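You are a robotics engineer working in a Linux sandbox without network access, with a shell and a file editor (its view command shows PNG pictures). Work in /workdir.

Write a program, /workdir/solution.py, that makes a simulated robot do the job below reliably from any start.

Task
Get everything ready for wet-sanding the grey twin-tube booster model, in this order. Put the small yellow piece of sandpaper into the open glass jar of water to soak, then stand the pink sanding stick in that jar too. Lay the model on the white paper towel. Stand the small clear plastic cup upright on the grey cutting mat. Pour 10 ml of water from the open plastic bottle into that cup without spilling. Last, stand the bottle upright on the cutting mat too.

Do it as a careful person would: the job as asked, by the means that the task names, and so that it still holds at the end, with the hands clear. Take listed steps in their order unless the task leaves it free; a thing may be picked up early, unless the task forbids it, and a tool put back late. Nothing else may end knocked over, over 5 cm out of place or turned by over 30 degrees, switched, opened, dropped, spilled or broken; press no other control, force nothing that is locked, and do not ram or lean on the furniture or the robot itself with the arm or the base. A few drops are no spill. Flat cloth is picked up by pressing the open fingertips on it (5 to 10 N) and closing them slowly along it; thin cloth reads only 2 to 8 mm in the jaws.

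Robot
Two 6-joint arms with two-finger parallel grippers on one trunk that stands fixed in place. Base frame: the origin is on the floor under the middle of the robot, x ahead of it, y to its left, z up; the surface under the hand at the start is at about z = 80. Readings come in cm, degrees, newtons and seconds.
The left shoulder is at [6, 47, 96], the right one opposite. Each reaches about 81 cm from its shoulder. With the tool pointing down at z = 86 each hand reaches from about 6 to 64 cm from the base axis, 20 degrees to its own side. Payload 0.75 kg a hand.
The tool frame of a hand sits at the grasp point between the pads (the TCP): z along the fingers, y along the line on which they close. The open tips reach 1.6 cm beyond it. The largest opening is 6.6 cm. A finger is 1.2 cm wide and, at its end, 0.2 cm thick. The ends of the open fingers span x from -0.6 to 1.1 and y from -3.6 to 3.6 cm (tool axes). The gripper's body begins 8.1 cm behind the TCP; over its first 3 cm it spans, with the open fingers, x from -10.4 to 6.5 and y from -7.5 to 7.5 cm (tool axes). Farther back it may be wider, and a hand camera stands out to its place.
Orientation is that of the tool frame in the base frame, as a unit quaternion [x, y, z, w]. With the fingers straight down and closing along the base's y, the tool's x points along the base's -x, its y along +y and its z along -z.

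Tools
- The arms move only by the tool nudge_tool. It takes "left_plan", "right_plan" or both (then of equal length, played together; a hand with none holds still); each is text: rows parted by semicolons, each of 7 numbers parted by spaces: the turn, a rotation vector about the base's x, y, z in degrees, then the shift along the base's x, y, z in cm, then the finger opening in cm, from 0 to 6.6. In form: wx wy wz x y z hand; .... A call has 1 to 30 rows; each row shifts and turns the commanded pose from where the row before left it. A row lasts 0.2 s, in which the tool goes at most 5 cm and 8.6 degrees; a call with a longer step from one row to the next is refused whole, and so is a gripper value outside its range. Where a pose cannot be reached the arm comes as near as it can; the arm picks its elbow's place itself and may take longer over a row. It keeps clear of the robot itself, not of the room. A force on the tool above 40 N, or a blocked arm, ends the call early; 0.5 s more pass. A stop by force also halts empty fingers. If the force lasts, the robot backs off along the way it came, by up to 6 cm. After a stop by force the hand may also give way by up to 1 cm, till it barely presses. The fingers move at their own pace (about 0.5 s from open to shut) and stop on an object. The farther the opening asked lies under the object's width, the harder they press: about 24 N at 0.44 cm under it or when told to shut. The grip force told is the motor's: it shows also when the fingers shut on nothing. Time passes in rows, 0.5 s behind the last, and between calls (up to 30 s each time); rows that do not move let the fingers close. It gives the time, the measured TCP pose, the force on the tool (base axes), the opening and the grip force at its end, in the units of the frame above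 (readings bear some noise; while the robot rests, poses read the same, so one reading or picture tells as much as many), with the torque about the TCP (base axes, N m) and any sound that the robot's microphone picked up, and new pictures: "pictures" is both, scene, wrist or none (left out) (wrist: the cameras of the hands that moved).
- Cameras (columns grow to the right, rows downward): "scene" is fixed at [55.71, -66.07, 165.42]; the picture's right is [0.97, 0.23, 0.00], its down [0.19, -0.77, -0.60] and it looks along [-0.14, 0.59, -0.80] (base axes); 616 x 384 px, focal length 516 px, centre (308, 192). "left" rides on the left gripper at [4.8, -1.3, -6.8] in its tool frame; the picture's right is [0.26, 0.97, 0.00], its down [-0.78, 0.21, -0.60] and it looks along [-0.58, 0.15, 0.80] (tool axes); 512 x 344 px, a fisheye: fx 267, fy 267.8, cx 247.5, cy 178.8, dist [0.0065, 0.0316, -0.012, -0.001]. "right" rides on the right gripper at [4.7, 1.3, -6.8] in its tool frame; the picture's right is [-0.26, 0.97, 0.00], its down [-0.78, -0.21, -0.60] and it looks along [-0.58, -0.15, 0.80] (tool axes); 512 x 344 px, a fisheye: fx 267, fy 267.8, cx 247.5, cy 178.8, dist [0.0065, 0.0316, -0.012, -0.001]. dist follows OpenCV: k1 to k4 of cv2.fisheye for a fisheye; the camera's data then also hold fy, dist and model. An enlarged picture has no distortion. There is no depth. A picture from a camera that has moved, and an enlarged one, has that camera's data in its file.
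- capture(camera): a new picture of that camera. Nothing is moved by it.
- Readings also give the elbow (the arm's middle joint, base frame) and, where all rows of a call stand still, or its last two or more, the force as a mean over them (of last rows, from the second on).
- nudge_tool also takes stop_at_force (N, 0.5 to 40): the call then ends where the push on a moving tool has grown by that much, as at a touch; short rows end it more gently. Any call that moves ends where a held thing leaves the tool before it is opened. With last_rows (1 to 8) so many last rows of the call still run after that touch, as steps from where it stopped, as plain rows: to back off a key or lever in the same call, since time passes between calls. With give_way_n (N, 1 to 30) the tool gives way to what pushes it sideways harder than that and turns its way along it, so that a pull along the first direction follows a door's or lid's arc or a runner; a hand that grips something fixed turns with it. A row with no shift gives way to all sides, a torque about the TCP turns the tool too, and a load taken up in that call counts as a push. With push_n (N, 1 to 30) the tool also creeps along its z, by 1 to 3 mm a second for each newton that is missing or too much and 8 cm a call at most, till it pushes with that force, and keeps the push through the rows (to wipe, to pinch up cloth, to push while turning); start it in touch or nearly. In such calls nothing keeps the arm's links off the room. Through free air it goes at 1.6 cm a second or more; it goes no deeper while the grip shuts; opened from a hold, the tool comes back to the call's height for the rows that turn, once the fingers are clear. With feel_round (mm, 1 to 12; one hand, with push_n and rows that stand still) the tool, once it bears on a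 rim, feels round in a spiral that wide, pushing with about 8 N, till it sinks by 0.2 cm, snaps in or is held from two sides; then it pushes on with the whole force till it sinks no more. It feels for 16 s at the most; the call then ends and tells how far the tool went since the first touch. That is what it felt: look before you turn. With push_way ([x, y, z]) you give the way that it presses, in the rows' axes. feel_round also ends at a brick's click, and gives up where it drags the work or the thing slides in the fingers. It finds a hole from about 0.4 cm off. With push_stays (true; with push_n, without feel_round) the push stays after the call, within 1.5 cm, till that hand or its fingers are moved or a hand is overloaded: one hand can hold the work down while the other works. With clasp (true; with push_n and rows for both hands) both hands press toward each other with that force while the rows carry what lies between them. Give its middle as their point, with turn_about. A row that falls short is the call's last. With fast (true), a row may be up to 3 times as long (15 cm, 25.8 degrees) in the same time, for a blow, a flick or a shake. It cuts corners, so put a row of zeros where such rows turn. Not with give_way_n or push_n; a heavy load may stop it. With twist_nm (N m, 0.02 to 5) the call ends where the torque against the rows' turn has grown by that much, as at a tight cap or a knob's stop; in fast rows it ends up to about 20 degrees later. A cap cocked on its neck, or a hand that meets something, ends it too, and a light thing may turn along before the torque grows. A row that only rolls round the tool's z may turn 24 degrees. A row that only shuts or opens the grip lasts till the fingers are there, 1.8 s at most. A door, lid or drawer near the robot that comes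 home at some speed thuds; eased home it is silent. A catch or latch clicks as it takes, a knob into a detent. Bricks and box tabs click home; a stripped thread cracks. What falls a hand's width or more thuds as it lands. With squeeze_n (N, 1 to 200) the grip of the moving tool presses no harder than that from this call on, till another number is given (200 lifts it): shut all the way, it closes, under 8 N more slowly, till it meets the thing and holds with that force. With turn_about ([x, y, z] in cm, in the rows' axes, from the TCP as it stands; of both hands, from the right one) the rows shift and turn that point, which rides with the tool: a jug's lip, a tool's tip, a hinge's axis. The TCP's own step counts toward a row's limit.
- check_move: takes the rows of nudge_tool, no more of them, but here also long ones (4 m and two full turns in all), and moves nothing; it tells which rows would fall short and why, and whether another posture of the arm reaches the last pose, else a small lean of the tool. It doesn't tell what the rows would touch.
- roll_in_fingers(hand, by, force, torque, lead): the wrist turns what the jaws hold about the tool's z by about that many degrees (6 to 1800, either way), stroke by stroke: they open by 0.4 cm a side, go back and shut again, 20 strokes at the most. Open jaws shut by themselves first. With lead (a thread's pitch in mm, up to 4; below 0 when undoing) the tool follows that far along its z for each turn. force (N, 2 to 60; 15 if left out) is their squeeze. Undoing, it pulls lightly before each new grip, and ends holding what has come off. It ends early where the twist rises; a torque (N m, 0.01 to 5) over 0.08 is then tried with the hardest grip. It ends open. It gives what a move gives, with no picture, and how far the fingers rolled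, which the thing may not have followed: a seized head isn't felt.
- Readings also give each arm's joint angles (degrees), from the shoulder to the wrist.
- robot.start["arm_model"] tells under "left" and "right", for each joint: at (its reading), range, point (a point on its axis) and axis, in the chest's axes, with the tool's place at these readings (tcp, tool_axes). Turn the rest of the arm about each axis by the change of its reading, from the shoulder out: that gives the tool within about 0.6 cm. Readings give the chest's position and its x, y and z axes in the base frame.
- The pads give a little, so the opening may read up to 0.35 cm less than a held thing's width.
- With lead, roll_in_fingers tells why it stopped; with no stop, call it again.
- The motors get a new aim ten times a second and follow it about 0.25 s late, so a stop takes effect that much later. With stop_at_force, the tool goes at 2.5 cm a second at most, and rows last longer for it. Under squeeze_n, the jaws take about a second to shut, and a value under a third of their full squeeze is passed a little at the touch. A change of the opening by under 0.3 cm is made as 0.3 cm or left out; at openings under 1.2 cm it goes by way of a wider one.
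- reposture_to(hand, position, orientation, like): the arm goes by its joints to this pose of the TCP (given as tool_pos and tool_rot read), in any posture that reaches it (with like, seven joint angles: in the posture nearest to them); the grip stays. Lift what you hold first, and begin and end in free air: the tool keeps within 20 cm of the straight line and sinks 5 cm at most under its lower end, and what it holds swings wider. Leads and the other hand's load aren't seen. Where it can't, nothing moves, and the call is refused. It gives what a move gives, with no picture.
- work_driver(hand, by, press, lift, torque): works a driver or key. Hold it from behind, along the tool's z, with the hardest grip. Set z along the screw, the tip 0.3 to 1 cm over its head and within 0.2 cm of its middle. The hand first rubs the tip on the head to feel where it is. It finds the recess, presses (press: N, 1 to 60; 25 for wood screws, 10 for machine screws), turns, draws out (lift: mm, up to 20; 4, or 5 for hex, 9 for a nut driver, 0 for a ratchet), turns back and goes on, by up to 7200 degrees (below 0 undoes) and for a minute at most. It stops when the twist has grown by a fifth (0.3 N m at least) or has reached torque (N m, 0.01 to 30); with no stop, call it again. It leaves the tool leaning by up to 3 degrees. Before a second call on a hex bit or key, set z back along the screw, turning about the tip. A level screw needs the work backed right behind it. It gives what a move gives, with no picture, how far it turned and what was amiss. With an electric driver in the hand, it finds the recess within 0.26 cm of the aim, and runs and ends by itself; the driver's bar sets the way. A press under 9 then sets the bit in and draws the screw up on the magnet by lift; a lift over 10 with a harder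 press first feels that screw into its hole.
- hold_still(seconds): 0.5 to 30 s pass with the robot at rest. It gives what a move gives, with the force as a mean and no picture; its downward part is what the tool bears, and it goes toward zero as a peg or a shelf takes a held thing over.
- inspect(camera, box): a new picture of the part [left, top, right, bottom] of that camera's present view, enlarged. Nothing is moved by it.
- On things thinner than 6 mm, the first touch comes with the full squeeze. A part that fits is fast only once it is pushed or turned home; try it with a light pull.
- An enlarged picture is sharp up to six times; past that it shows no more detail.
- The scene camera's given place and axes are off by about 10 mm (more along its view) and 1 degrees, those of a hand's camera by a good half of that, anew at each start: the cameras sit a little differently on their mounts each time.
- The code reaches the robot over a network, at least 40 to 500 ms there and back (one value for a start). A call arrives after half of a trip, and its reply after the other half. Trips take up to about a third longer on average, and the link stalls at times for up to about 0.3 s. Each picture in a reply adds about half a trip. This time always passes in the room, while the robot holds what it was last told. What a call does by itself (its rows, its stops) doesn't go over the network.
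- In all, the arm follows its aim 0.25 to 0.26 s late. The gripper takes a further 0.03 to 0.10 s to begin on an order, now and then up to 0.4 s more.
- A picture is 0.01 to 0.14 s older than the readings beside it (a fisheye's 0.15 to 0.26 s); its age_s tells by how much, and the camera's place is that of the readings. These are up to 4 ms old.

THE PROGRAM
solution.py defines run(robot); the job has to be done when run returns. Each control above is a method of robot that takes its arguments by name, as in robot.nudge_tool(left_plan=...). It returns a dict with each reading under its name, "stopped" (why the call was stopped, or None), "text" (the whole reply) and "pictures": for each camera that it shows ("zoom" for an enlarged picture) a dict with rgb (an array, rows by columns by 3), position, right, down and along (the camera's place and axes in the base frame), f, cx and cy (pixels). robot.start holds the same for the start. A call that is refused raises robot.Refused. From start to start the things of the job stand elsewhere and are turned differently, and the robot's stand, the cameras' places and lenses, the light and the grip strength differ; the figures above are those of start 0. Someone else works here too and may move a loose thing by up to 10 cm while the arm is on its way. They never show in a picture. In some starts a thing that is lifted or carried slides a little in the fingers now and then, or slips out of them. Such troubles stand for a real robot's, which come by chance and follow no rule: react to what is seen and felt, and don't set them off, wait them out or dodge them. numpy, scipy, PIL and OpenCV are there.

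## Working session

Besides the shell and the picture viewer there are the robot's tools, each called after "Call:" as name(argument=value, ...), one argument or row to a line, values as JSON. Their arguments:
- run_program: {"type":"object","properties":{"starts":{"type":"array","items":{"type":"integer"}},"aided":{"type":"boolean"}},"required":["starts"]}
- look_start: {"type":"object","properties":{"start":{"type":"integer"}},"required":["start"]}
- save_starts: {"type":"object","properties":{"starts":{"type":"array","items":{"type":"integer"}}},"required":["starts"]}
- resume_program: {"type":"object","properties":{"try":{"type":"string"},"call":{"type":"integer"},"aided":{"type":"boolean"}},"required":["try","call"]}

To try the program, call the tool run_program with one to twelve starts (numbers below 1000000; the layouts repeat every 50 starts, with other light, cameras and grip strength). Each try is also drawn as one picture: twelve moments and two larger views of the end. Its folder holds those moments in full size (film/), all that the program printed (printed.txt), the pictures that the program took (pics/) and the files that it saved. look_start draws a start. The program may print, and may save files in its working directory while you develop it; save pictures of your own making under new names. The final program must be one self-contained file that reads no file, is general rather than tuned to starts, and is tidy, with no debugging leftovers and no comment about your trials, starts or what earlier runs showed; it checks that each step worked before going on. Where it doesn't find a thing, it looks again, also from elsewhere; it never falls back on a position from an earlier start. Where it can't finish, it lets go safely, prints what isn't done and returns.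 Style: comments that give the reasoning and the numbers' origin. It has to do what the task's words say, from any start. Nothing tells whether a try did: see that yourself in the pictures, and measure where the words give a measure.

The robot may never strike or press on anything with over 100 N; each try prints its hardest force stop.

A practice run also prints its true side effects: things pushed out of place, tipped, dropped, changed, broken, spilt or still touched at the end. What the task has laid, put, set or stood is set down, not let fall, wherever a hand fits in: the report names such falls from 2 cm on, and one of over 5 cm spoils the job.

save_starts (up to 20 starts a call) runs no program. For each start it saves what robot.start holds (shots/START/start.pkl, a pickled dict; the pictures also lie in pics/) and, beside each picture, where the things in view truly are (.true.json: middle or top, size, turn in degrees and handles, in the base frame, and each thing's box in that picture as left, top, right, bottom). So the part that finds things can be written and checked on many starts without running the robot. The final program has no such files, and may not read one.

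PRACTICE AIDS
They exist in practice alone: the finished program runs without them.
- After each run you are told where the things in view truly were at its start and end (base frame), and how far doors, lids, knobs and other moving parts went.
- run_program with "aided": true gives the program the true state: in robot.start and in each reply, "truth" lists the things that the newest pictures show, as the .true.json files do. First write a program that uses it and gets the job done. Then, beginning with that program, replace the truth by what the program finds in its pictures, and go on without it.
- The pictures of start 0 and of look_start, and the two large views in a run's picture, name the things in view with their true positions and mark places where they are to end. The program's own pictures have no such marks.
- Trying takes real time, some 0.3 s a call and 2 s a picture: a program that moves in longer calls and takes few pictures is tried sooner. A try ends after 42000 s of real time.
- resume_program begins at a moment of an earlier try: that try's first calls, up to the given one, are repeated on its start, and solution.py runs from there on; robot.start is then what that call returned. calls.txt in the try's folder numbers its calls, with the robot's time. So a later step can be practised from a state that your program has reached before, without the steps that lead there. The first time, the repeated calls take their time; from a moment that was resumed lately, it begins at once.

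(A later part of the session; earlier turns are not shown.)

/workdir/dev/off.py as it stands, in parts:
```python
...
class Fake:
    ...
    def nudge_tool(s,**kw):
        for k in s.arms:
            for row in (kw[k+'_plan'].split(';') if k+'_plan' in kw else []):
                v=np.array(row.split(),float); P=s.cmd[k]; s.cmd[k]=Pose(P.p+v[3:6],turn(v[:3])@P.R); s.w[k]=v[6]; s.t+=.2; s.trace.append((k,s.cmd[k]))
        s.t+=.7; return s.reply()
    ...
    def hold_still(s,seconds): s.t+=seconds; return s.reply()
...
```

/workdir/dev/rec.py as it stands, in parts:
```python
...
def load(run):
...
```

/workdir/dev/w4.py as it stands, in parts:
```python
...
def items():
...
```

```bash
cd /workdir; printf 'def run(robot):\n    robot.hold_still(seconds=1)\n' > solution.py; cat solution.py; sed -n '555,600p' runs/035_start129/log.txt | cut -c1-200; cat runs/035_start129/printed.txt | tail -20
```

```text
def run(robot):
    robot.hold_still(seconds=1)
324 480.3 real 5656 +4.3 inspect right   
    # level thing=[58.76 -6.62 80.2 ] level=2.27 content=19.62 clear=0.91 tilt=83.08
    # dip peak=87.00 gain=0.87 poured=9.37
325 485.2 real 6015 +359.6 nudge_tool  left rows 20 pos [61.82, 0.52, 90.27] F [17.0, -15.5, -13.6] w 5.37  
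326 489.9 real 6029 +14.0 nudge_tool  left rows 20 pos [61.92, 0.89, 91.44] F [22.6, -16.7, -10.5] w 5.37  
  >> poured 9.4 ml
327 494.8 real 6043 +13.9 nudge_tool  right rows 21 pos [18.57, -33.08, 116.21] F [3.0, 6.0, 7.8] w 6.40  
328 497.7 real 6051 +7.9 nudge_tool  left rows 11 pos [63.72, -0.61, 91.21] F [-17.2, 14.4, 7.1] w 5.37  
329 498.5 real 6053 +2.1 nudge_tool  left rows 1 pos [63.73, -0.63, 91.23] F [-17.0, 12.7, 6.3] w 5.37  
    # width name=bottle width=5.37 side=left
    # held name=bottle thing=[63.35 -0.15 84.14] tool=[63.67 -0.63 91.34]
330 498.5 real 6055 +1.9 inspect scene   
331 498.5 real 6058 +2.4 inspect left   
    # gauge name=bottle thing=[63.35 -0.15 84.14] best=[0. 0.] before=0.89 moved=[63.35 -0.15 84.14]/0.89
332 498.5 real 6060 +2.0 inspect scene   
    # track name=jar thing=[ 45.54 -23.26  80.  ] stayed=[ 45.7  -23.25  80.  ]/0.16 moved=[ 45.68 -23.25  80.  ]/0.16
333 500.7 real 6064 +4.1 nudge_tool  left rows 3 pos [63.69, -0.72, 89.21] F [-17.5, 12.6, 7.1] w 5.37  
334 502.4 real 6069 +5.2 nudge_tool  left rows 5 pos [63.72, -0.78, 87.33] F [-16.6, 13.2, 9.6] w 5.37  
    # down name=bottle miss=[-0.02 -0.12  0.03]
335 504.1 real 6074 +4.5 nudge_tool  left rows 4 pos [63.85, -0.78, 87.49] F [-17.8, 13.7, 8.5] w 6.58  
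336 507.3 real 6080 +6.4 nudge_tool  left rows 13 pos [58.04, 2.59, 89.34] F [16.2, -14.7, -8.4] w 6.58  
337 514.2 real 6093 +12.8 nudge_tool  left rows 30 pos [18.2, 32.95, 116.36] F [2.4, -6.5, 8.6] w 6.58  
338 514.2 real 6095 +1.8 inspect scene   
    # track name=jar thing=[ 45.54 -23.26  80.  ] stayed=[ 45.63 -23.19  80.  ]/0.21 moved=[ 45.6  -23.24  80.  ]/0.21
    # track name=bottle thing=[63.34 -0.3  80.23] stayed=[63.19 -0.3  80.2 ]/0.80 moved=[63.19 -0.3  80.2 ]/0.80
  >> done: 10 ml into the cup, bottle onto the mat
339 514.2 real 6097 +2.0 inspect scene   
    # track name=bottle thing=[63.19 -0.3  80.2 ] stayed=[63.19 -0.3  80.2 ]/0.00 moved=[ 51.19 -12.3   80.  ]/0.00
    # track name=jar thing=[ 45.54 -23.26  80.  ] stayed=[ 45.55 -23.19  80.  ]/0.29 moved=[ 45.6  -23.24  80.  ]/0.29
    # track name=model thing=[ 45.78 -41.88  80.  ]94 stayed=[ 45.77 -41.8   80.  ]94/0.56 moved=[ 45.8  -41.78  80.  ]94/0.56
340 514.2 real 6101 +2.8 inspect scene   
    # track name=bottle thing=[63.19 -0.3  80.2 ] stayed=[63.19 -0.3  80.2 ]/0.00 moved=[ 51.19 -12.3   80.  ]/0.00
    # track name=jar thing=[ 45.54 -23.26  80.  ] stayed=[ 45.54 -23.25  80.  ]/0.26 moved=[ 45.55 -23.24  80.  ]/0.27
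    # track name=paper towel thing=[ 45.71 -41.88  80.  ]94 stayed=[ 45.63 -41.88  80.  ]94/0.80 moved=[ 45.62 -41.9   80.  ]94/0.80
341 514.2 real 6104 +2.5 inspect scene   
    # track name=bottle thing=[63.19 -0.3  80.2 ] stayed=[63.19 -0.3  80.2 ]/0.80 moved=[63.19 -0.3  80.2 ]/0.80
    # track name=jar thing=[ 45.54 -23.26  80.  ] stayed=[ 45.62 -23.26  80.  ]/0.36 moved=[ 45.6  -23.26  80.  ]/0.36
    # track name=cup thing=[58.76 -6.62 80.2 ] stayed=[58.68 -6.69 80.2 ]/0.59 moved=[58.66 -6.65 80.2 ]/0.58
342 514.2 real 6107 +2.4 inspect scene   
    # track name=jar thing=[ 45.54 -23.26  80.  ] stayed=[ 45.62 -23.34  80.  ]/0.20 moved=[ 45.6  -23.34  80.  ]/0.20
    # track name=bottle thing=[63.19 -0.3  80.2 ] stayed=[63.19 -0.3  80.2 ]/0.80 moved=[63.19 -0.3  80.2 ]/0.80
calibrated on 4 + 6 pictures, to 0.27 px
done: sandpaper into the jar
done: sanding stick into the jar
done: model onto the towel
done: cup onto the mat
poured 9.4 ml
done: 10 ml into the cup, bottle onto the mat
```

Call:
resume_program(
  try="035_start129",
  call=324,
  aided=true,
)

```text
start 129: the program ran to its end; ended at 482 s after 1 calls; force stops 0; side effects: water bottle tipped; water bottle is still touched; something was spilt; picture: runs/038_start129/film.png
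truly, at the start (base frame, cm): curled sandpaper middle [38.5, -21.5, 80.2], its own corners [[38.5, -18.6, 80.0], [35.8, -22.6, 80.0], [38.6, -24.4, 80.0], [41.2, -20.4, 80.0]], 100% lying open; rinse jar middle [46.0, -23.5, 83.7], turned -160.0 degrees; fine sanding stick middle [34.4, -14.7, 80.4], turned 15.0 degrees; twin booster model middle [65.3, -15.3, 81.8], turned -126.0 degrees; paper towel middle [46.0, -42.0, 80.0], its own corners [[37.4, -28.5, 80.3], [39.1, -56.4, 80.1], [54.6, -55.5, 80.0], [52.9, -27.6, 80.3]], 100% lying open; water cup middle [44.1, -4.6, 81.9], turned -40.0 degrees; cutting mat top [72.5, -14.0, 80.2], turned -90.0 degrees; water bottle middle [41.9, 18.5, 88.1], turned 99.0 degrees; unpainted model wing middle [60.0, 17.5, 80.2], turned -95.0 degrees; stirring stick middle [56.5, 27.0, 80.1], turned -87.0 degrees
truly, at the end (base frame, cm): rinse jar middle [46.0, -23.5, 83.7], turned -160.0 degrees; fine sanding stick middle [46.6, -25.0, 87.3], turned 110.0 degrees; twin booster model middle [46.2, -41.9, 81.7], turned -86.0 degrees; paper towel middle [46.0, -42.0, 80.0], its own corners [[37.4, -28.5, 80.4], [39.1, -56.4, 80.1], [54.6, -55.5, 80.0], [52.9, -27.6, 80.3]], 100% lying open; water cup middle [59.1, -6.8, 82.1], turned -3.0 degrees; cutting mat top [72.5, -14.0, 80.2], turned -90.0 degrees; water bottle middle [62.1, 1.7, 86.1], turned -6.0 degrees; black clamp handle middle [67.5, 10.5, 80.7], turned to -0.0 degrees (shut 0.0, open 40.0); spring clamp middle [68.7, 11.7, 80.6], turned -52.0 degrees; unpainted model wing middle [60.0, 17.5, 80.2], turned -95.0 degrees; bottle cap middle [79.1, 10.3, 80.5], turned -90.0 degrees; primer jar lid middle [82.8, -1.4, 85.3], turned -73.0 degrees; primer jar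 middle [82.8, -1.4, 83.0], turned -73.0 degrees; primed model wing middle [71.5, 24.0, 80.2], turned -82.0 degrees; cutting mat middle [72.2, -19.9, 80.1], turned -90.0 degrees; stirring stick middle [56.5, 27.0, 80.1], turned -87.0 degrees
truly, parts that move: black clamp handle turns from 0 (shut) to 40 (open) degrees: -0 at the start, -0 to -0 on the way, -0 at the end
```

Call:
resume_program(
  try="035_start129",
  call=307,
  aided=true,
)

```text
start 129: the program ran to its end; ended at 464 s after 1 calls; force stops 0; side effects: water bottle tipped; water bottle is still touched; picture: runs/039_start129/film.png
truly, at the start (base frame, cm): curled sandpaper middle [38.5, -21.5, 80.2], its own corners [[38.5, -18.6, 80.0], [35.8, -22.6, 80.0], [38.6, -24.4, 80.0], [41.2, -20.4, 80.0]], 100% lying open; rinse jar middle [46.0, -23.5, 83.7], turned -160.0 degrees; fine sanding stick middle [34.4, -14.7, 80.4], turned 15.0 degrees; twin booster model middle [65.3, -15.3, 81.8], turned -126.0 degrees; paper towel middle [46.0, -42.0, 80.0], its own corners [[37.4, -28.5, 80.3], [39.1, -56.4, 80.1], [54.6, -55.5, 80.0], [52.9, -27.6, 80.3]], 100% lying open; water cup middle [44.1, -4.6, 81.9], turned -40.0 degrees; cutting mat top [72.5, -14.0, 80.2], turned -90.0 degrees; water bottle middle [41.9, 18.5, 88.1], turned 99.0 degrees; unpainted model wing middle [60.0, 17.5, 80.2], turned -95.0 degrees; stirring stick middle [56.5, 27.0, 80.1], turned -87.0 degrees
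truly, at the end (base frame, cm): rinse jar middle [46.0, -23.5, 83.7], turned -160.0 degrees; fine sanding stick middle [46.6, -25.0, 87.3], turned 110.0 degrees; twin booster model middle [46.2, -41.9, 81.7], turned -86.0 degrees; paper towel middle [46.0, -42.0, 80.0], its own corners [[37.4, -28.5, 80.4], [39.1, -56.4, 80.1], [54.6, -55.5, 80.0], [52.9, -27.6, 80.3]], 100% lying open; water cup middle [59.1, -6.8, 82.1], turned -3.0 degrees; cutting mat top [72.5, -14.0, 80.2], turned -90.0 degrees; water bottle middle [62.1, 1.6, 86.3], turned -5.0 degrees; black clamp handle middle [67.5, 10.5, 80.7], turned to -0.0 degrees (shut 0.0, open 40.0); spring clamp middle [68.7, 11.7, 80.6], turned -52.0 degrees; unpainted model wing middle [60.0, 17.5, 80.2], turned -95.0 degrees; bottle cap middle [79.1, 10.3, 80.5], turned -90.0 degrees; primer jar lid middle [82.8, -1.4, 85.3], turned -73.0 degrees; primer jar middle [82.8, -1.4, 83.0], turned -73.0 degrees; primed model wing middle [71.5, 24.0, 80.2], turned -82.0 degrees; cutting mat middle [72.2, -19.9, 80.1], turned -90.0 degrees; stirring stick middle [56.5, 27.0, 80.1], turned -87.0 degrees
truly, parts that move: black clamp handle turns from 0 (shut) to 40 (open) degrees: -0 at the start, -0 to -0 on the way, -0 at the end
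```

```bash
cd /workdir; ls -R runs/038_start129 | head -40; python3 -c "
from PIL import Image
import glob
for f in sorted(glob.glob('runs/038_start129/film/*'))+['runs/038_start129/film.png']: print(f, Image.open(f).size)"
```

```text
runs/038_start129:
calls.txt
film
film.png
pics
printed.txt
solution.py

runs/038_start129/film:
00_363s.png
01_383s.png
02_383s.png
03_403s.png
04_403s.png
05_425s.png
06_425s.png
07_450s.png
08_450s.png
09_474s.png
10_474s.png
11_482s.png

runs/038_start129/pics:
367_zoom.json
367_zoom.png
runs/038_start129/film/00_363s.png (640, 400)
runs/038_start129/film/01_383s.png (640, 400)
runs/038_start129/film/02_383s.png (640, 400)
runs/038_start129/film/03_403s.png (640, 400)
runs/038_start129/film/04_403s.png (640, 400)
runs/038_start129/film/05_425s.png (640, 400)
runs/038_start129/film/06_425s.png (640, 400)
runs/038_start129/film/07_450s.png (640, 400)
runs/038_start129/film/08_450s.png (640, 400)
runs/038_start129/film/09_474s.png (640, 400)
runs/038_start129/film/10_474s.png (640, 400)
runs/038_start129/film/11_482s.png (640, 400)
runs/038_start129/film.png (1280, 1000)
```

View /workdir/runs/038_start129/film.png

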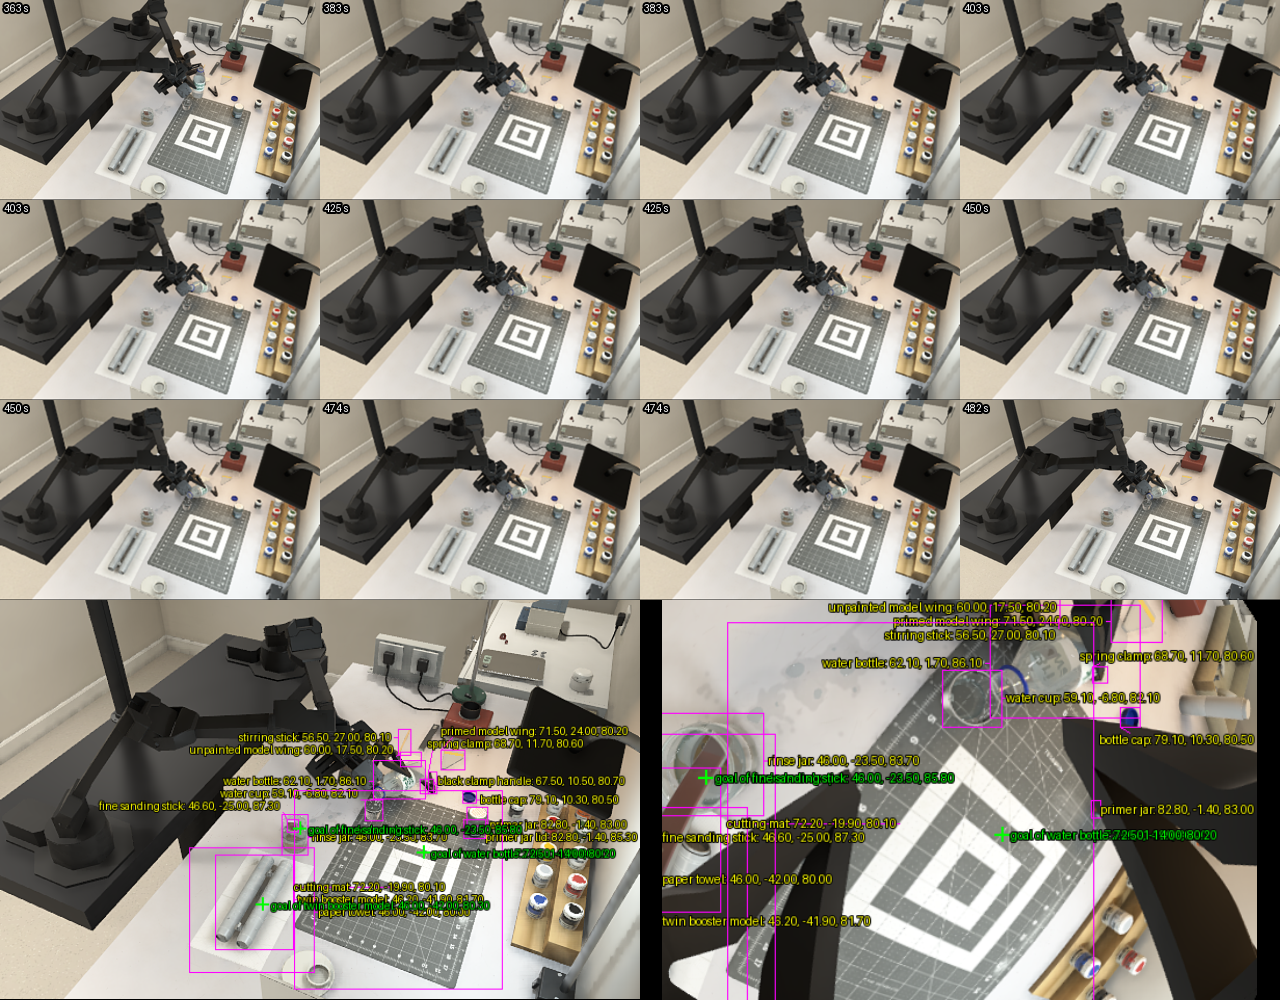

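```bash
cd /workdir; cat > solution.py <<'EOF'
import pickle
def run(robot):
    r=robot.nudge_tool(right_plan="0 0 0 0 0 0 6.6", pictures="both")
    out={'r':{k:v for k,v in r.items()}}
    print(r.get('truth'))
    out['z1']=robot.inspect(camera="right", box=[220,20,340,110])['pictures']['zoom']
    out['z2']=robot.inspect(camera="right", box=[180,0,380,150])['pictures']['zoom']
    pickle.dump(out,open('shots.pkl','wb'))
EOF
```

```text
(no output)
```

Call:
resume_program(
  try="035_start129",
  call=307,
  aided=true,
)

```text
start 129: the program ran to its end; ended at 463 s after 3 calls; force stops 0; side effects: water bottle tipped; water bottle is still touched; picture: runs/040_start129/film.png
truly, at the start (base frame, cm): curled sandpaper middle [38.5, -21.5, 80.2], its own corners [[38.5, -18.6, 80.0], [35.8, -22.6, 80.0], [38.6, -24.4, 80.0], [41.2, -20.4, 80.0]], 100% lying open; rinse jar middle [46.0, -23.5, 83.7], turned -160.0 degrees; fine sanding stick middle [34.4, -14.7, 80.4], turned 15.0 degrees; twin booster model middle [65.3, -15.3, 81.8], turned -126.0 degrees; paper towel middle [46.0, -42.0, 80.0], its own corners [[37.4, -28.5, 80.3], [39.1, -56.4, 80.1], [54.6, -55.5, 80.0], [52.9, -27.6, 80.3]], 100% lying open; water cup middle [44.1, -4.6, 81.9], turned -40.0 degrees; cutting mat top [72.5, -14.0, 80.2], turned -90.0 degrees; water bottle middle [41.9, 18.5, 88.1], turned 99.0 degrees; unpainted model wing middle [60.0, 17.5, 80.2], turned -95.0 degrees; stirring stick middle [56.5, 27.0, 80.1], turned -87.0 degrees
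truly, at the end (base frame, cm): rinse jar middle [46.0, -23.5, 83.7], turned -160.0 degrees; fine sanding stick middle [46.6, -25.0, 87.3], turned 110.0 degrees; twin booster model middle [46.2, -41.9, 81.7], turned -86.0 degrees; paper towel middle [46.0, -42.0, 80.0], its own corners [[37.4, -28.5, 80.4], [39.1, -56.4, 80.1], [54.6, -55.5, 80.0], [52.9, -27.6, 80.3]], 100% lying open; water cup middle [59.1, -6.8, 82.1], turned -3.0 degrees; cutting mat top [72.5, -14.0, 80.2], turned -90.0 degrees; water bottle middle [62.1, 1.6, 86.3], turned -5.0 degrees; black clamp handle middle [67.5, 10.5, 80.7], turned to -0.0 degrees (shut 0.0, open 40.0); spring clamp middle [68.7, 11.7, 80.6], turned -52.0 degrees; unpainted model wing middle [60.0, 17.5, 80.2], turned -95.0 degrees; bottle cap middle [79.1, 10.3, 80.5], turned -90.0 degrees; primer jar lid middle [82.8, -1.4, 85.3], turned -73.0 degrees; primer jar middle [82.8, -1.4, 83.0], turned -73.0 degrees; primed model wing middle [71.5, 24.0, 80.2], turned -82.0 degrees; cutting mat middle [72.2, -19.9, 80.1], turned -90.0 degrees; stirring stick middle [56.5, 27.0, 80.1], turned -87.0 degrees
truly, parts that move: black clamp handle turns from 0 (shut) to 40 (open) degrees: -0 at the start, -0 to -0 on the way, -0 at the end
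[{'name': 'rinse jar', 'centre': [46.0, -23.5, 83.7], 'size': [6.0, 6.0, 7.4], 'yaw': -160.0, 'tilt': 0, 'foot_top_z': [80.0, 87.4]}, {'name': 'fine sanding stick', 'centre': [46.6, -25.0, 87.3], 'size': [14.0, 1.9, 0.8], 'yaw': 110.0, 'tilt': 57, 'foot_top_z': [81.2, 93.4]}, {'name': 'twin booster model', 'centre': [46.2, -41.9, 81.7], 'size': [22.2, 7.5, 3.3], 'yaw': -86.0, 'tilt': 0, 'foot_top_z': [80.0, 83.3]}, {'name': 'paper towel', 'centre': [46.0, -42.0, 80.0], 'corners': [[54.6, -55.5, 80.0], [52.9, -27.6, 80.3], [37.4, -28.5, 80.4], [39.1, -56.4, 80.1]], 'top_z': 80.4, 'own_corners': [[37.4, -28.5, 80.4], [39.1, -56.4, 80.1], [54.6, -55.5, 80.0], [52.9, -27.6, 80.3]], 'lies_open': 1.0}, {'name': 'water cup', 'centre': [59.1, -6.8, 82.1], 'size': [4.5, 4.4, 3.8], 'yaw': -3.0, 'tilt': 0, 'foot_top_z': [80.2, 84.0]}, {'name': 'cutting mat', 'top': [72.5, -14.0, 80.2], 'size': [30.0, 30.0], 'yaw': -90.0}, {'name': 'water bottle', 'centre': [62.1, 1.6, 86.3], 'size': [6.2, 6.2, 16.3], 'yaw': -5.0, 'tilt': 83, 'foot_top_z': [81.2, 91.4]}, {'name': 'black clamp handle', 'centre': [67.5, 10.5, 80.7], 'moves': 'turns', 'axis': [0.0, 0.0, -1.0], 'pivot': [68.5, 10.7, 80.6], 'now': -0.0, 'shut_open': [0.0, 40.0]}, {'name': 'spring clamp', 'centre': [68.7, 11.7, 80.6], 'size': [7.4, 2.8, 1.3], 'yaw': -52.0, 'tilt': 0, 'foot_top_z': [80.0, 81.3]}, {'name': 'unpainted model wing', 'centre': [60.0, 17.5, 80.2], 'size': [9.0, 5.6, 0.4], 'yaw': -95.0, 'tilt': 0, 'foot_top_z': [80.0, 80.4]}, {'name': 'bottle cap', 'centre': [79.1, 10.3, 80.5], 'size': [3.3, 3.3, 1.0], 'yaw': -90.0, 'tilt': 180, 'foot_top_z': [80.0, 80.9]}, {'name': 'primer jar lid', 'centre': [82.8, -1.4, 85.3], 'size': [4.6, 4.6, 2.0], 'yaw': -73.0, 'tilt': 0, 'foot_top_z': [84.3, 86.4]}, {'name': 'primer jar',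 'centre': [82.8, -1.4, 83.0], 'size': [4.4, 4.4, 5.7], 'yaw': -73.0, 'tilt': 0, 'foot_top_z': [80.2, 85.9]}, {'name': 'primed model wing', 'centre': [71.5, 24.0, 80.2], 'size': [9.0, 5.6, 0.4], 'yaw': -82.0, 'tilt': 0, 'foot_top_z': [80.0, 80.4]}, {'name': 'cutting mat', 'centre': [72.2, -19.9, 80.1], 'size': [48.4, 33.1, 0.2], 'yaw': -90.0, 'tilt': 0, 'foot_top_z': [80.0, 80.2]}, {'name': 'stirring stick', 'centre': [56.5, 27.0, 80.1], 'size': [14.0, 0.6, 0.2], 'yaw': -87.0, 'tilt': 0, 'foot_top_z': [80.0, 80.2]}]
```

Call:
resume_program(
  try="035_start129",
  call=324,
  aided=true,
)

```text
start 129: the program ran to its end; ended at 482 s after 3 calls; force stops 0; side effects: water bottle tipped; water bottle is still touched; something was spilt; picture: runs/041_start129/film.png
truly, at the start (base frame, cm): curled sandpaper middle [38.5, -21.5, 80.2], its own corners [[38.5, -18.6, 80.0], [35.8, -22.6, 80.0], [38.6, -24.4, 80.0], [41.2, -20.4, 80.0]], 100% lying open; rinse jar middle [46.0, -23.5, 83.7], turned -160.0 degrees; fine sanding stick middle [34.4, -14.7, 80.4], turned 15.0 degrees; twin booster model middle [65.3, -15.3, 81.8], turned -126.0 degrees; paper towel middle [46.0, -42.0, 80.0], its own corners [[37.4, -28.5, 80.3], [39.1, -56.4, 80.1], [54.6, -55.5, 80.0], [52.9, -27.6, 80.3]], 100% lying open; water cup middle [44.1, -4.6, 81.9], turned -40.0 degrees; cutting mat top [72.5, -14.0, 80.2], turned -90.0 degrees; water bottle middle [41.9, 18.5, 88.1], turned 99.0 degrees; unpainted model wing middle [60.0, 17.5, 80.2], turned -95.0 degrees; stirring stick middle [56.5, 27.0, 80.1], turned -87.0 degrees
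truly, at the end (base frame, cm): rinse jar middle [46.0, -23.5, 83.7], turned -160.0 degrees; fine sanding stick middle [46.6, -25.0, 87.3], turned 110.0 degrees; twin booster model middle [46.2, -41.9, 81.7], turned -86.0 degrees; paper towel middle [46.0, -42.0, 80.0], its own corners [[37.4, -28.5, 80.4], [39.1, -56.4, 80.1], [54.6, -55.5, 80.0], [52.9, -27.6, 80.3]], 100% lying open; water cup middle [59.1, -6.8, 82.1], turned -3.0 degrees; cutting mat top [72.5, -14.0, 80.2], turned -90.0 degrees; water bottle middle [62.1, 1.7, 86.1], turned -6.0 degrees; black clamp handle middle [67.5, 10.5, 80.7], turned to -0.0 degrees (shut 0.0, open 40.0); spring clamp middle [68.7, 11.7, 80.6], turned -52.0 degrees; unpainted model wing middle [60.0, 17.5, 80.2], turned -95.0 degrees; bottle cap middle [79.1, 10.3, 80.5], turned -90.0 degrees; primer jar lid middle [82.8, -1.4, 85.3], turned -73.0 degrees; primer jar middle [82.8, -1.4, 83.0], turned -73.0 degrees; primed model wing middle [71.5, 24.0, 80.2], turned -82.0 degrees; cutting mat middle [72.2, -19.9, 80.1], turned -90.0 degrees; stirring stick middle [56.5, 27.0, 80.1], turned -87.0 degrees
truly, parts that move: black clamp handle turns from 0 (shut) to 40 (open) degrees: -0 at the start, -0 to -0 on the way, -0 at the end
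[{'name': 'rinse jar', 'centre': [46.0, -23.5, 83.7], 'size': [6.0, 6.0, 7.4], 'yaw': -160.0, 'tilt': 0, 'foot_top_z': [80.0, 87.4]}, {'name': 'fine sanding stick', 'centre': [46.6, -25.0, 87.3], 'size': [14.0, 1.9, 0.8], 'yaw': 110.0, 'tilt': 57, 'foot_top_z': [81.2, 93.4]}, {'name': 'twin booster model', 'centre': [46.2, -41.9, 81.7], 'size': [22.2, 7.5, 3.3], 'yaw': -86.0, 'tilt': 0, 'foot_top_z': [80.0, 83.3]}, {'name': 'paper towel', 'centre': [46.0, -42.0, 80.0], 'corners': [[54.6, -55.5, 80.0], [52.9, -27.6, 80.3], [37.4, -28.5, 80.4], [39.1, -56.4, 80.1]], 'top_z': 80.4, 'own_corners': [[37.4, -28.5, 80.4], [39.1, -56.4, 80.1], [54.6, -55.5, 80.0], [52.9, -27.6, 80.3]], 'lies_open': 1.0}, {'name': 'water cup', 'centre': [59.1, -6.8, 82.1], 'size': [4.5, 4.4, 3.8], 'yaw': -3.0, 'tilt': 0, 'foot_top_z': [80.2, 84.0]}, {'name': 'cutting mat', 'top': [72.5, -14.0, 80.2], 'size': [30.0, 30.0], 'yaw': -90.0}, {'name': 'water bottle', 'centre': [62.1, 1.7, 86.1], 'size': [6.2, 6.2, 16.3], 'yaw': -6.0, 'tilt': 83, 'foot_top_z': [81.1, 91.1]}, {'name': 'black clamp handle', 'centre': [67.5, 10.5, 80.7], 'moves': 'turns', 'axis': [0.0, 0.0, -1.0], 'pivot': [68.5, 10.7, 80.6], 'now': -0.0, 'shut_open': [0.0, 40.0]}, {'name': 'spring clamp', 'centre': [68.7, 11.7, 80.6], 'size': [7.4, 2.8, 1.3], 'yaw': -52.0, 'tilt': 0, 'foot_top_z': [80.0, 81.3]}, {'name': 'unpainted model wing', 'centre': [60.0, 17.5, 80.2], 'size': [9.0, 5.6, 0.4], 'yaw': -95.0, 'tilt': 0, 'foot_top_z': [80.0, 80.4]}, {'name': 'bottle cap', 'centre': [79.1, 10.3, 80.5], 'size': [3.3, 3.3, 1.0], 'yaw': -90.0, 'tilt': 180, 'foot_top_z': [80.0, 80.9]}, {'name': 'primer jar lid', 'centre': [82.8, -1.4, 85.3], 'size': [4.6, 4.6, 2.0], 'yaw': -73.0, 'tilt': 0, 'foot_top_z': [84.3, 86.4]}, {'name': 'primer jar',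 'centre': [82.8, -1.4, 83.0], 'size': [4.4, 4.4, 5.7], 'yaw': -73.0, 'tilt': 0, 'foot_top_z': [80.2, 85.9]}, {'name': 'primed model wing', 'centre': [71.5, 24.0, 80.2], 'size': [9.0, 5.6, 0.4], 'yaw': -82.0, 'tilt': 0, 'foot_top_z': [80.0, 80.4]}, {'name': 'cutting mat', 'centre': [72.2, -19.9, 80.1], 'size': [48.4, 33.1, 0.2], 'yaw': -90.0, 'tilt': 0, 'foot_top_z': [80.0, 80.2]}, {'name': 'stirring stick', 'centre': [56.5, 27.0, 80.1], 'size': [14.0, 0.6, 0.2], 'yaw': -87.0, 'tilt': 0, 'foot_top_z': [80.0, 80.2]}]
```

```bash
cd /workdir; python3 -c "
import pickle,numpy as np,cv2
ims=[]
for r in ('040','041'):
    o=pickle.load(open(f'runs/{r}_start129/shots.pkl','rb'))
    im=o['z1']['rgb']; print(im.shape)
    ims.append(cv2.resize(im,(800,int(800*im.shape[0]/im.shape[1]))))
cv2.imwrite('dev/m.png',np.hstack(ims)[:,:,::-1])"
```

```text
(512, 512, 3)
(512, 512, 3)
```

View /workdir/dev/m.png

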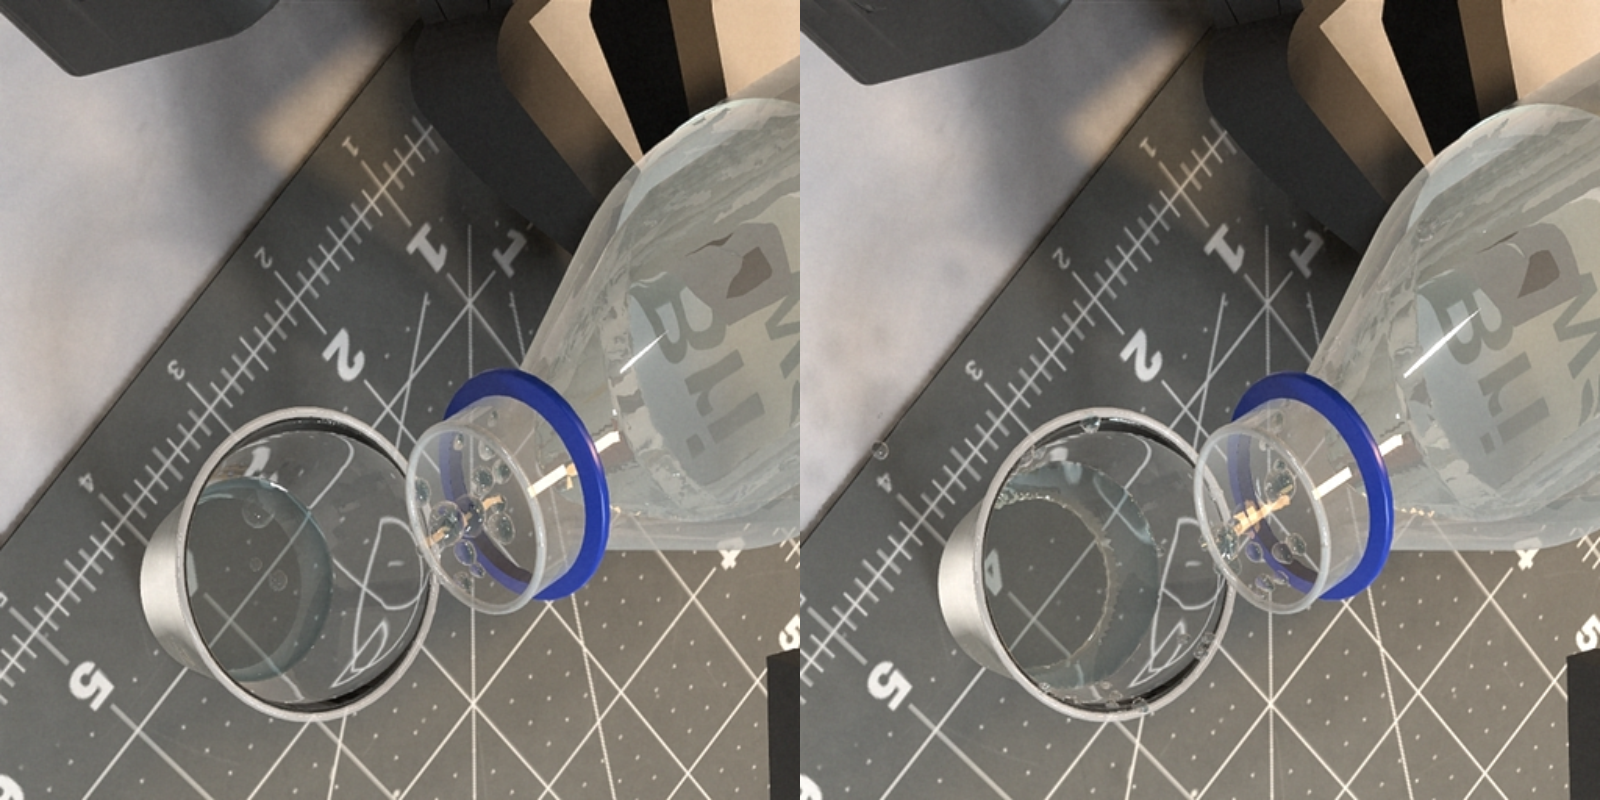

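```bash
cd /workdir; python3 -c "
import pickle,numpy as np,cv2
ims=[]
for r in ('040','041'):
    o=pickle.load(open(f'runs/{r}_start129/shots.pkl','rb'))
    im=o['z2']['rgb']; print(im.shape)
    ims.append(cv2.resize(im,(800,int(800*im.shape[0]/im.shape[1])),interpolation=cv2.INTER_CUBIC))
d=np.clip(np.abs(ims[0].astype(int)-ims[1])*5,0,255).astype(np.uint8)
cv2.imwrite('dev/m.png',np.hstack([ims[1],d])[:,:,::-1])"
```

```text
(512, 512, 3)
(512, 512, 3)
```

View /workdir/dev/m.png

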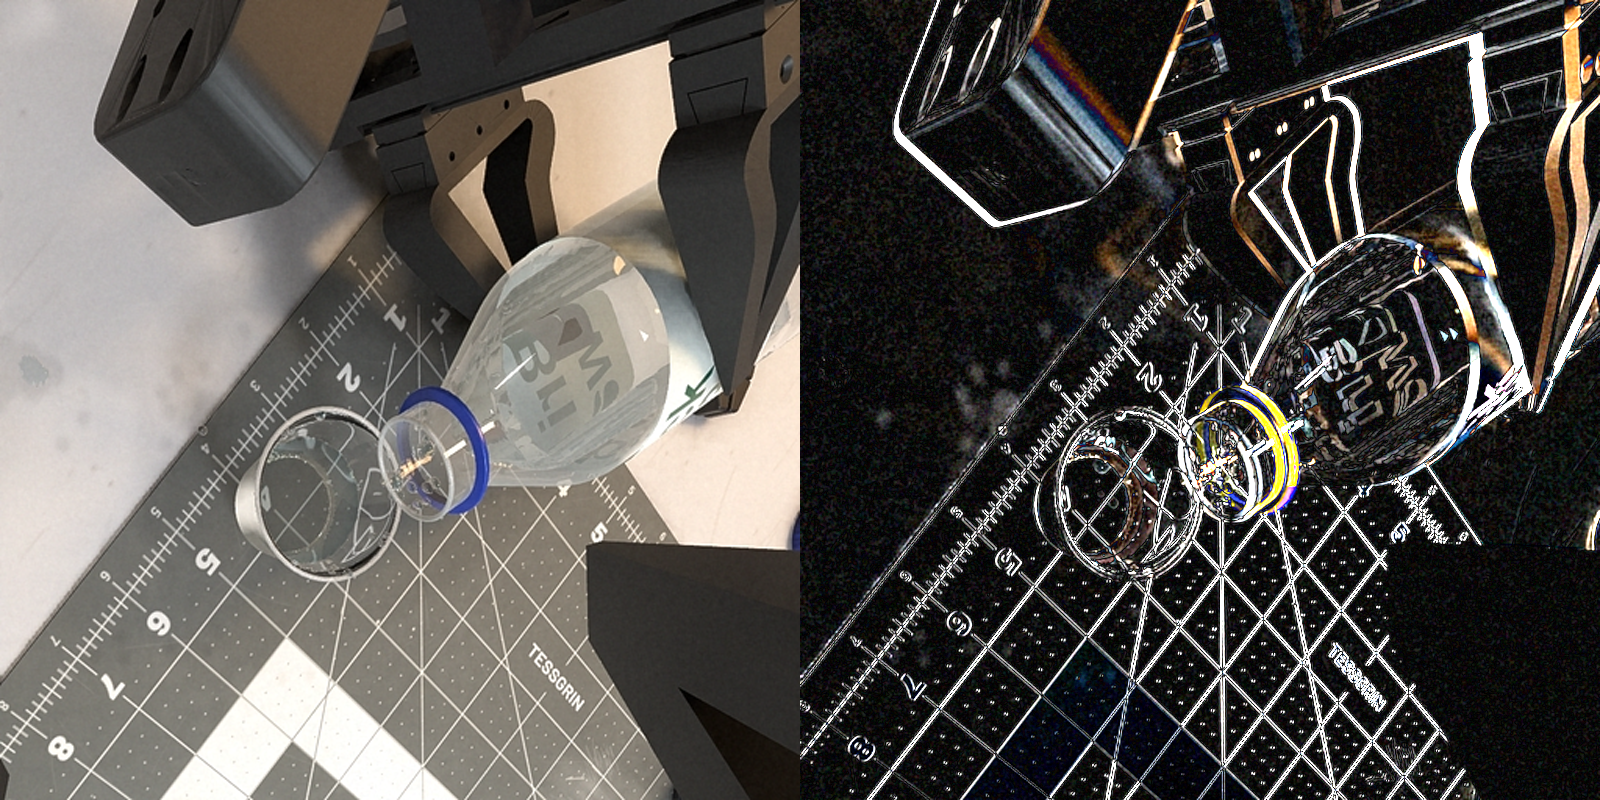

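```bash
cd /workdir; grep -E "^[0-9]+ " runs/035_start129/log.txt | awk '$1>=189' | grep nudge | cut -c1-130 | sed -n '1,22p;50,75p'; cat dev/harness.py; nproc
```

```text
191 333.5 real 996 +13.2 nudge_tool  left rows 28 pos [32.53, 15.47, 101.83] F [-1.9, 14.8, -0.2] w 6.60  
192 334.4 real 998 +2.1 nudge_tool  left rows 1 pos [32.54, 15.38, 101.78] F [-1.5, 15.0, -0.4] w 6.60  
194 336.4 real 1002 +3.1 nudge_tool  left rows 5 pos [32.57, 15.18, 89.2] F [1.5, -5.6, 5.0] w 6.60  
195 337.2 real 1003 +1.5 nudge_tool  left rows 1 pos [32.57, 15.2, 89.16] F [0.2, -4.8, 4.8] w 6.60  
199 339.5 real 1011 +2.8 nudge_tool  left rows 4 pos [36.88, 16.71, 88.1] F [-5.0, 12.0, 5.2] w 6.60  
200 340.4 real 1013 +1.4 nudge_tool  left rows 1 pos [36.92, 16.69, 88.1] F [-5.5, 11.3, 6.1] w 6.60  
204 342.7 real 1020 +2.8 nudge_tool  left rows 4 pos [39.63, 17.62, 87.56] F [-6.6, 12.9, 6.1] w 6.60  
205 344.1 real 1023 +2.7 nudge_tool  left rows 4 pos [41.97, 18.49, 87.06] F [-8.2, 12.0, 6.4] w 6.60  
206 346.2 real 1029 +5.4 nudge_tool  left rows 6 pos [42.12, 18.4, 87.07] F [-6.5, 11.0, 7.1] w 5.37  
207 347.9 real 1033 +4.7 nudge_tool  left rows 5 pos [41.86, 18.55, 90.53] F [7.5, -12.4, -10.8] w 5.37  
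208 348.7 real 1036 +2.3 nudge_tool  left rows 1 pos [41.85, 18.57, 90.54] F [7.2, -11.3, -10.9] w 5.37  
211 354.9 real 1055 +15.6 nudge_tool  left rows 25 pos [61.7, 0.96, 90.79] F [-20.3, 14.7, 3.3] w 5.37  
212 360.5 real 1071 +15.3 nudge_tool  right rows 21 pos [55.16, -15.45, 98.74] F [28.4, 13.1, 3.6] w 6.40  
213 361.3 real 1073 +2.4 nudge_tool  left rows 1 pos [61.82, 0.93, 90.8] F [-13.2, 8.1, 2.7] w 5.37  
221 369.1 real 1107 +16.0 nudge_tool  left rows 24 pos [61.9, 0.64, 89.8] F [-15.8, 13.0, 7.1] w 5.37  
222 374.6 real 1125 +17.1 nudge_tool  left rows 24 pos [61.91, 0.56, 89.27] F [-12.0, 13.0, 6.4] w 5.39  
224 377.5 real 1136 +8.6 nudge_tool  left rows 10 pos [61.96, 0.52, 89.4] F [-4.3, 4.6, 3.2] w 5.39  
226 378.8 real 1143 +3.9 nudge_tool  left rows 2 pos [61.98, 1.07, 88.8] F [4.6, -4.1, -0.5] w 5.39  
228 381.7 real 1153 +8.2 nudge_tool  left rows 10 pos [61.99, 1.28, 88.57] F [0.2, -1.9, 0.6] w 5.39  
230 383.0 real 1160 +3.8 nudge_tool  left rows 2 pos [62.03, 0.96, 89.18] F [-13.8, 14.9, 5.4] w 5.39  
232 385.9 real 1170 +8.4 nudge_tool  left rows 10 pos [62.04, 0.96, 89.19] F [-9.5, 8.3, 3.7] w 5.39  
234 387.2 real 1177 +3.9 nudge_tool  left rows 1 pos [62.45, 1.42, 89.17] F [-8.1, 8.0, 4.8] w 5.39  
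297 453.3 real 3019 +191.2 nudge_tool  left rows 10 pos [62.5, 2.19, 85.92] F [-5.3, 6.4, 2.7] w 5.39  
299 454.4 real 3077 +55.0 nudge_tool  left rows 1 pos [62.63, 2.38, 85.75] F [-17.7, 20.4, 6.1] w 5.39  
301 457.3 real 3354 +257.9 nudge_tool  left rows 10 pos [62.66, 2.38, 85.78] F [-2.1, 2.0, 2.2] w 5.39  
304 460.5 real 3622 +260.9 nudge_tool  left rows 10 pos [62.66, 2.37, 85.73] F [-5.0, 4.7, 3.4] w 5.39  
306 461.6 real 3754 +113.1 nudge_tool  left rows 1 pos [62.57, 2.24, 85.96] F [-10.2, 12.8, 5.4] w 5.39  
308 464.5 real 4161 +383.0 nudge_tool  left rows 10 pos [62.57, 2.23, 86.02] F [-5.1, 6.0, 3.3] w 5.39  
311 467.7 real 4539 +324.6 nudge_tool  left rows 10 pos [62.56, 2.21, 85.95] F [-4.8, 6.1, 2.3] w 5.39  
314 470.9 real 4816 +222.4 nudge_tool  left rows 10 pos [62.55, 2.19, 85.91] F [0.9, -0.9, 1.1] w 5.39  
317 474.0 real 5108 +284.2 nudge_tool  left rows 10 pos [62.55, 2.22, 85.84] F [-9.2, 11.0, 3.4] w 5.39  
320 477.2 real 5423 +258.0 nudge_tool  left rows 10 pos [62.57, 2.19, 85.88] F [0.5, -1.4, 0.2] w 5.39  
323 480.3 real 5652 +220.2 nudge_tool  left rows 10 pos [62.56, 2.26, 85.79] F [-4.1, 3.7, 0.8] w 5.39  
325 485.2 real 6015 +359.6 nudge_tool  left rows 20 pos [61.82, 0.52, 90.27] F [17.0, -15.5, -13.6] w 5.37  
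326 489.9 real 6029 +14.0 nudge_tool  left rows 20 pos [61.92, 0.89, 91.44] F [22.6, -16.7, -10.5] w 5.37  
327 494.8 real 6043 +13.9 nudge_tool  right rows 21 pos [18.57, -33.08, 116.21] F [3.0, 6.0, 7.8] w 6.40  
328 497.7 real 6051 +7.9 nudge_tool  left rows 11 pos [63.72, -0.61, 91.21] F [-17.2, 14.4, 7.1] w 5.37  
329 498.5 real 6053 +2.1 nudge_tool  left rows 1 pos [63.73, -0.63, 91.23] F [-17.0, 12.7, 6.3] w 5.37  
333 500.7 real 6064 +4.1 nudge_tool  left rows 3 pos [63.69, -0.72, 89.21] F [-17.5, 12.6, 7.1] w 5.37  
334 502.4 real 6069 +5.2 nudge_tool  left rows 5 pos [63.72, -0.78, 87.33] F [-16.6, 13.2, 9.6] w 5.37  
335 504.1 real 6074 +4.5 nudge_tool  left rows 4 pos [63.85, -0.78, 87.49] F [-17.8, 13.7, 8.5] w 6.58  
336 507.3 real 6080 +6.4 nudge_tool  left rows 13 pos [58.04, 2.59, 89.34] F [16.2, -14.7, -8.4] w 6.58  
337 514.2 real 6093 +12.8 nudge_tool  left rows 30 pos [18.2, 32.95, 116.36] F [2.4, -6.5, 8.6] w 6.58  
"""dev only: runs core.run with notes, truth logging and saved states"""
import core, pickle, time, glob, os, traceback, numpy as np, cv2
from core import *
np.set_printoptions(precision=2,suppress=True,linewidth=200)
LIMIT=16000
class Spy:
    def __init__(s,robot,n=0):
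        s._r=robot; s.start=robot.start; s.Refused=robot.Refused; s.n=n; s.T={}; s.pics={}; s.f=open('notes.pkl','wb'); s.t=0; s.log=open('log.txt','w'); s.seen(robot.start); s.t0=time.time()
    def seen(s,r):
        for t in (r.get('truth') or []):
            if 'centre' in t: s.T[t['name']]=t
        s.t=r.get('time',s.t)
        for k,p in (r.get('pictures') or {}).items(): s.pics[key(p['rgb'])]='%03d_%s'%(s.n,k)
    def __getattr__(s,name):
        fn=getattr(s._r,name)
        def call(**kw):
            if time.time()-s.t0>LIMIT: print('OUT OF REAL TIME',file=s.log,flush=True); raise KeyboardInterrupt
            s.n+=1; t=time.time(); r=fn(**kw); s.seen(r)
            side=[k[:-5] for k in kw if k.endswith('_plan')]; x=''
            if side: k=side[0]; x='%s rows %d pos %s F %s w %.2f'%(k,kw[k+'_plan'].count(';')+1,r[k+'_tool_pos'],r[k+'_force'],r[k+'_gripper_width'])
            extra=[l for l in r.get('text','').split('\n') if 'sound' in l or 'heard' in l]
            print(s.n,'%.1f real %.0f +%.1f'%(s.t,time.time()-s.t0,time.time()-t),name,kw.get('camera',''),x,r.get('stopped') or '',extra or '',file=s.log,flush=True)
            return r
        return call
    def note(s,tag,**kw):
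        if 'views' in kw: kw['views']=[replace(v,rgb=s.pics.get(key(v.rgb),v.rgb)) for v in kw['views']]
        pickle.dump(dict(kw,tag=tag,call=s.n,t=s.t,truth=dict(s.T)),s.f); s.f.flush()
        print('    #',tag,' '.join(f'{k}={short(v)}' for k,v in kw.items() if k not in('views','spots')),file=s.log,flush=True)
def key(rgb): return np.asarray(rgb[::37,::41]).astype(np.uint8).tobytes()
def short(v):
    if isinstance(v,Thing): return str(v.pose.p)+('%.0f'%azimuth(v.pose.R[:,0]) if v.turning else '')
    if isinstance(v,Pose): return str(v.p)
    if isinstance(v,tuple): return '/'.join(short(x) for x in v)
    if isinstance(v,(float,np.floating)): return '%.2f'%v
    return str(v)
def owners(job): return [job.bench,*job.bench.arms]
def save(job,robot):
    for o in owners(job): o.robot=None
    pickle.dump(job,open('state_%03d.pkl'%robot.n,'wb'))
    for o in owners(job): o.robot=robot
def restore(path,robot):
    job=pickle.load(open(path,'rb'))
    for o in owners(job): o.robot=robot
    for n,t in job.things.items():
        for k in KINDS:
            if k.name==n and k.size==t.size: job.things[n]=k.at(t.pose)
    return job
KINDS=(PAPER,FOLDED_PAPER,STICK,TOWEL,MODEL,JAR,CUP,BOTTLE)
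def spy(robot,n=0):
    robot=Spy(robot,n); core.note=robot.note
    def p(*a): print(*a); print('  >>',*a,file=robot.log,flush=True)
    core.print=p
    if not hasattr(Job,'_attempt'): Job._attempt=Job.attempt
    def attempt(job,kind,*a):
        save(job,robot); robot.note('step',name=kind.name,mat=job.bench.mat.p); Job._attempt(job,kind,*a)
    Job.attempt=attempt
    return robot
def dry():
    """everything but the water: tilts only to 45 degrees"""
    def run(self,amount):
        held=self.arm.held
        view,seen,sure=self.cup_view(); self.things[CUP.name]=seen; c=cup_content(view,seen); core.note('level',content=c[0],clear=c[1])
        self.aim_lip(45); self.tilt_to(0,.8); self.arm.held=held; self.poured=amount
    Pour.run=run
def only(count):
    """stop after the first steps"""
    def work(self,left):
        for step in self.steps()[:count]: self.attempt(*step)
        core.note('end')
    Job.work=work
2
```

```bash
cd /workdir; grep -E "^[0-9]+ " runs/035_start129/log.txt | awk '$1>=240 && $1<=297' | grep "rows 10" | cut -c1-50; cat > solution.py <<'EOF'
import pickle
def run(robot):
    out=[]
    for k in range(12):
        out.append(robot.inspect(camera="right", box=[220,20,340,110])['pictures']['zoom'])
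        if k in (5,8): robot.hold_still(seconds=0.8)
    pickle.dump(out,open('shots.pkl','wb'))
EOF
```

```text
240 394.1 real 1205 +8.9 nudge_tool  left rows 10 
244 398.1 real 1223 +9.1 nudge_tool  left rows 10 
248 402.2 real 1241 +9.5 nudge_tool  left rows 10 
252 406.2 real 1261 +11.0 nudge_tool  left rows 10
255 409.3 real 1276 +9.2 nudge_tool  left rows 10 
259 413.6 real 1295 +9.2 nudge_tool  left rows 10 
262 416.7 real 1310 +9.1 nudge_tool  left rows 10 
266 420.9 real 1329 +9.1 nudge_tool  left rows 10 
269 424.1 real 1344 +9.2 nudge_tool  left rows 10 
273 428.3 real 1362 +9.5 nudge_tool  left rows 10 
276 431.4 real 1377 +9.6 nudge_tool  left rows 10 
280 435.6 real 1606 +218.9 nudge_tool  left rows 1
283 438.7 real 1859 +202.6 nudge_tool  left rows 1
287 442.7 real 2195 +266.6 nudge_tool  left rows 1
290 445.9 real 2472 +231.0 nudge_tool  left rows 1
294 450.1 real 2821 +256.2 nudge_tool  left rows 1
297 453.3 real 3019 +191.2 nudge_tool  left rows 1
```

Call:
resume_program(
  try="035_start129",
  call=324,
)

```text
start 129: the program ran to its end; ended at 486 s after 14 calls; force stops 0; side effects: water bottle tipped; water bottle is still touched; something was spilt; picture: runs/042_start129/film.png
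truly, at the start (base frame, cm): curled sandpaper middle [38.5, -21.5, 80.2], its own corners [[38.5, -18.6, 80.0], [35.8, -22.6, 80.0], [38.6, -24.4, 80.0], [41.2, -20.4, 80.0]], 100% lying open; rinse jar middle [46.0, -23.5, 83.7], turned -160.0 degrees; fine sanding stick middle [34.4, -14.7, 80.4], turned 15.0 degrees; twin booster model middle [65.3, -15.3, 81.8], turned -126.0 degrees; paper towel middle [46.0, -42.0, 80.0], its own corners [[37.4, -28.5, 80.3], [39.1, -56.4, 80.1], [54.6, -55.5, 80.0], [52.9, -27.6, 80.3]], 100% lying open; water cup middle [44.1, -4.6, 81.9], turned -40.0 degrees; cutting mat top [72.5, -14.0, 80.2], turned -90.0 degrees; water bottle middle [41.9, 18.5, 88.1], turned 99.0 degrees; unpainted model wing middle [60.0, 17.5, 80.2], turned -95.0 degrees; stirring stick middle [56.5, 27.0, 80.1], turned -87.0 degrees
truly, at the end (base frame, cm): rinse jar middle [46.0, -23.5, 83.7], turned -160.0 degrees; fine sanding stick middle [46.6, -25.0, 87.3], turned 110.0 degrees; twin booster model middle [46.2, -41.9, 81.7], turned -86.0 degrees; paper towel middle [46.0, -42.0, 80.0], its own corners [[37.4, -28.5, 80.4], [39.1, -56.4, 80.1], [54.6, -55.5, 80.0], [52.9, -27.6, 80.3]], 100% lying open; water cup middle [59.1, -6.8, 82.1], turned -3.0 degrees; cutting mat top [72.5, -14.0, 80.2], turned -90.0 degrees; water bottle middle [62.1, 1.6, 86.0], turned -6.0 degrees; black clamp handle middle [67.5, 10.5, 80.7], turned to -0.0 degrees (shut 0.0, open 40.0); spring clamp middle [68.7, 11.7, 80.6], turned -52.0 degrees; unpainted model wing middle [60.0, 17.5, 80.2], turned -95.0 degrees; bottle cap middle [79.1, 10.3, 80.5], turned -90.0 degrees; primer jar lid middle [82.8, -1.4, 85.3], turned -73.0 degrees; primer jar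 middle [82.8, -1.4, 83.0], turned -73.0 degrees; primed model wing middle [71.5, 24.0, 80.2], turned -82.0 degrees; cutting mat middle [72.2, -19.9, 80.1], turned -90.0 degrees; stirring stick middle [56.5, 27.0, 80.1], turned -87.0 degrees
truly, parts that move: black clamp handle turns from 0 (shut) to 40 (open) degrees: -0 at the start, -0 to -0 on the way, -0 at the end
```

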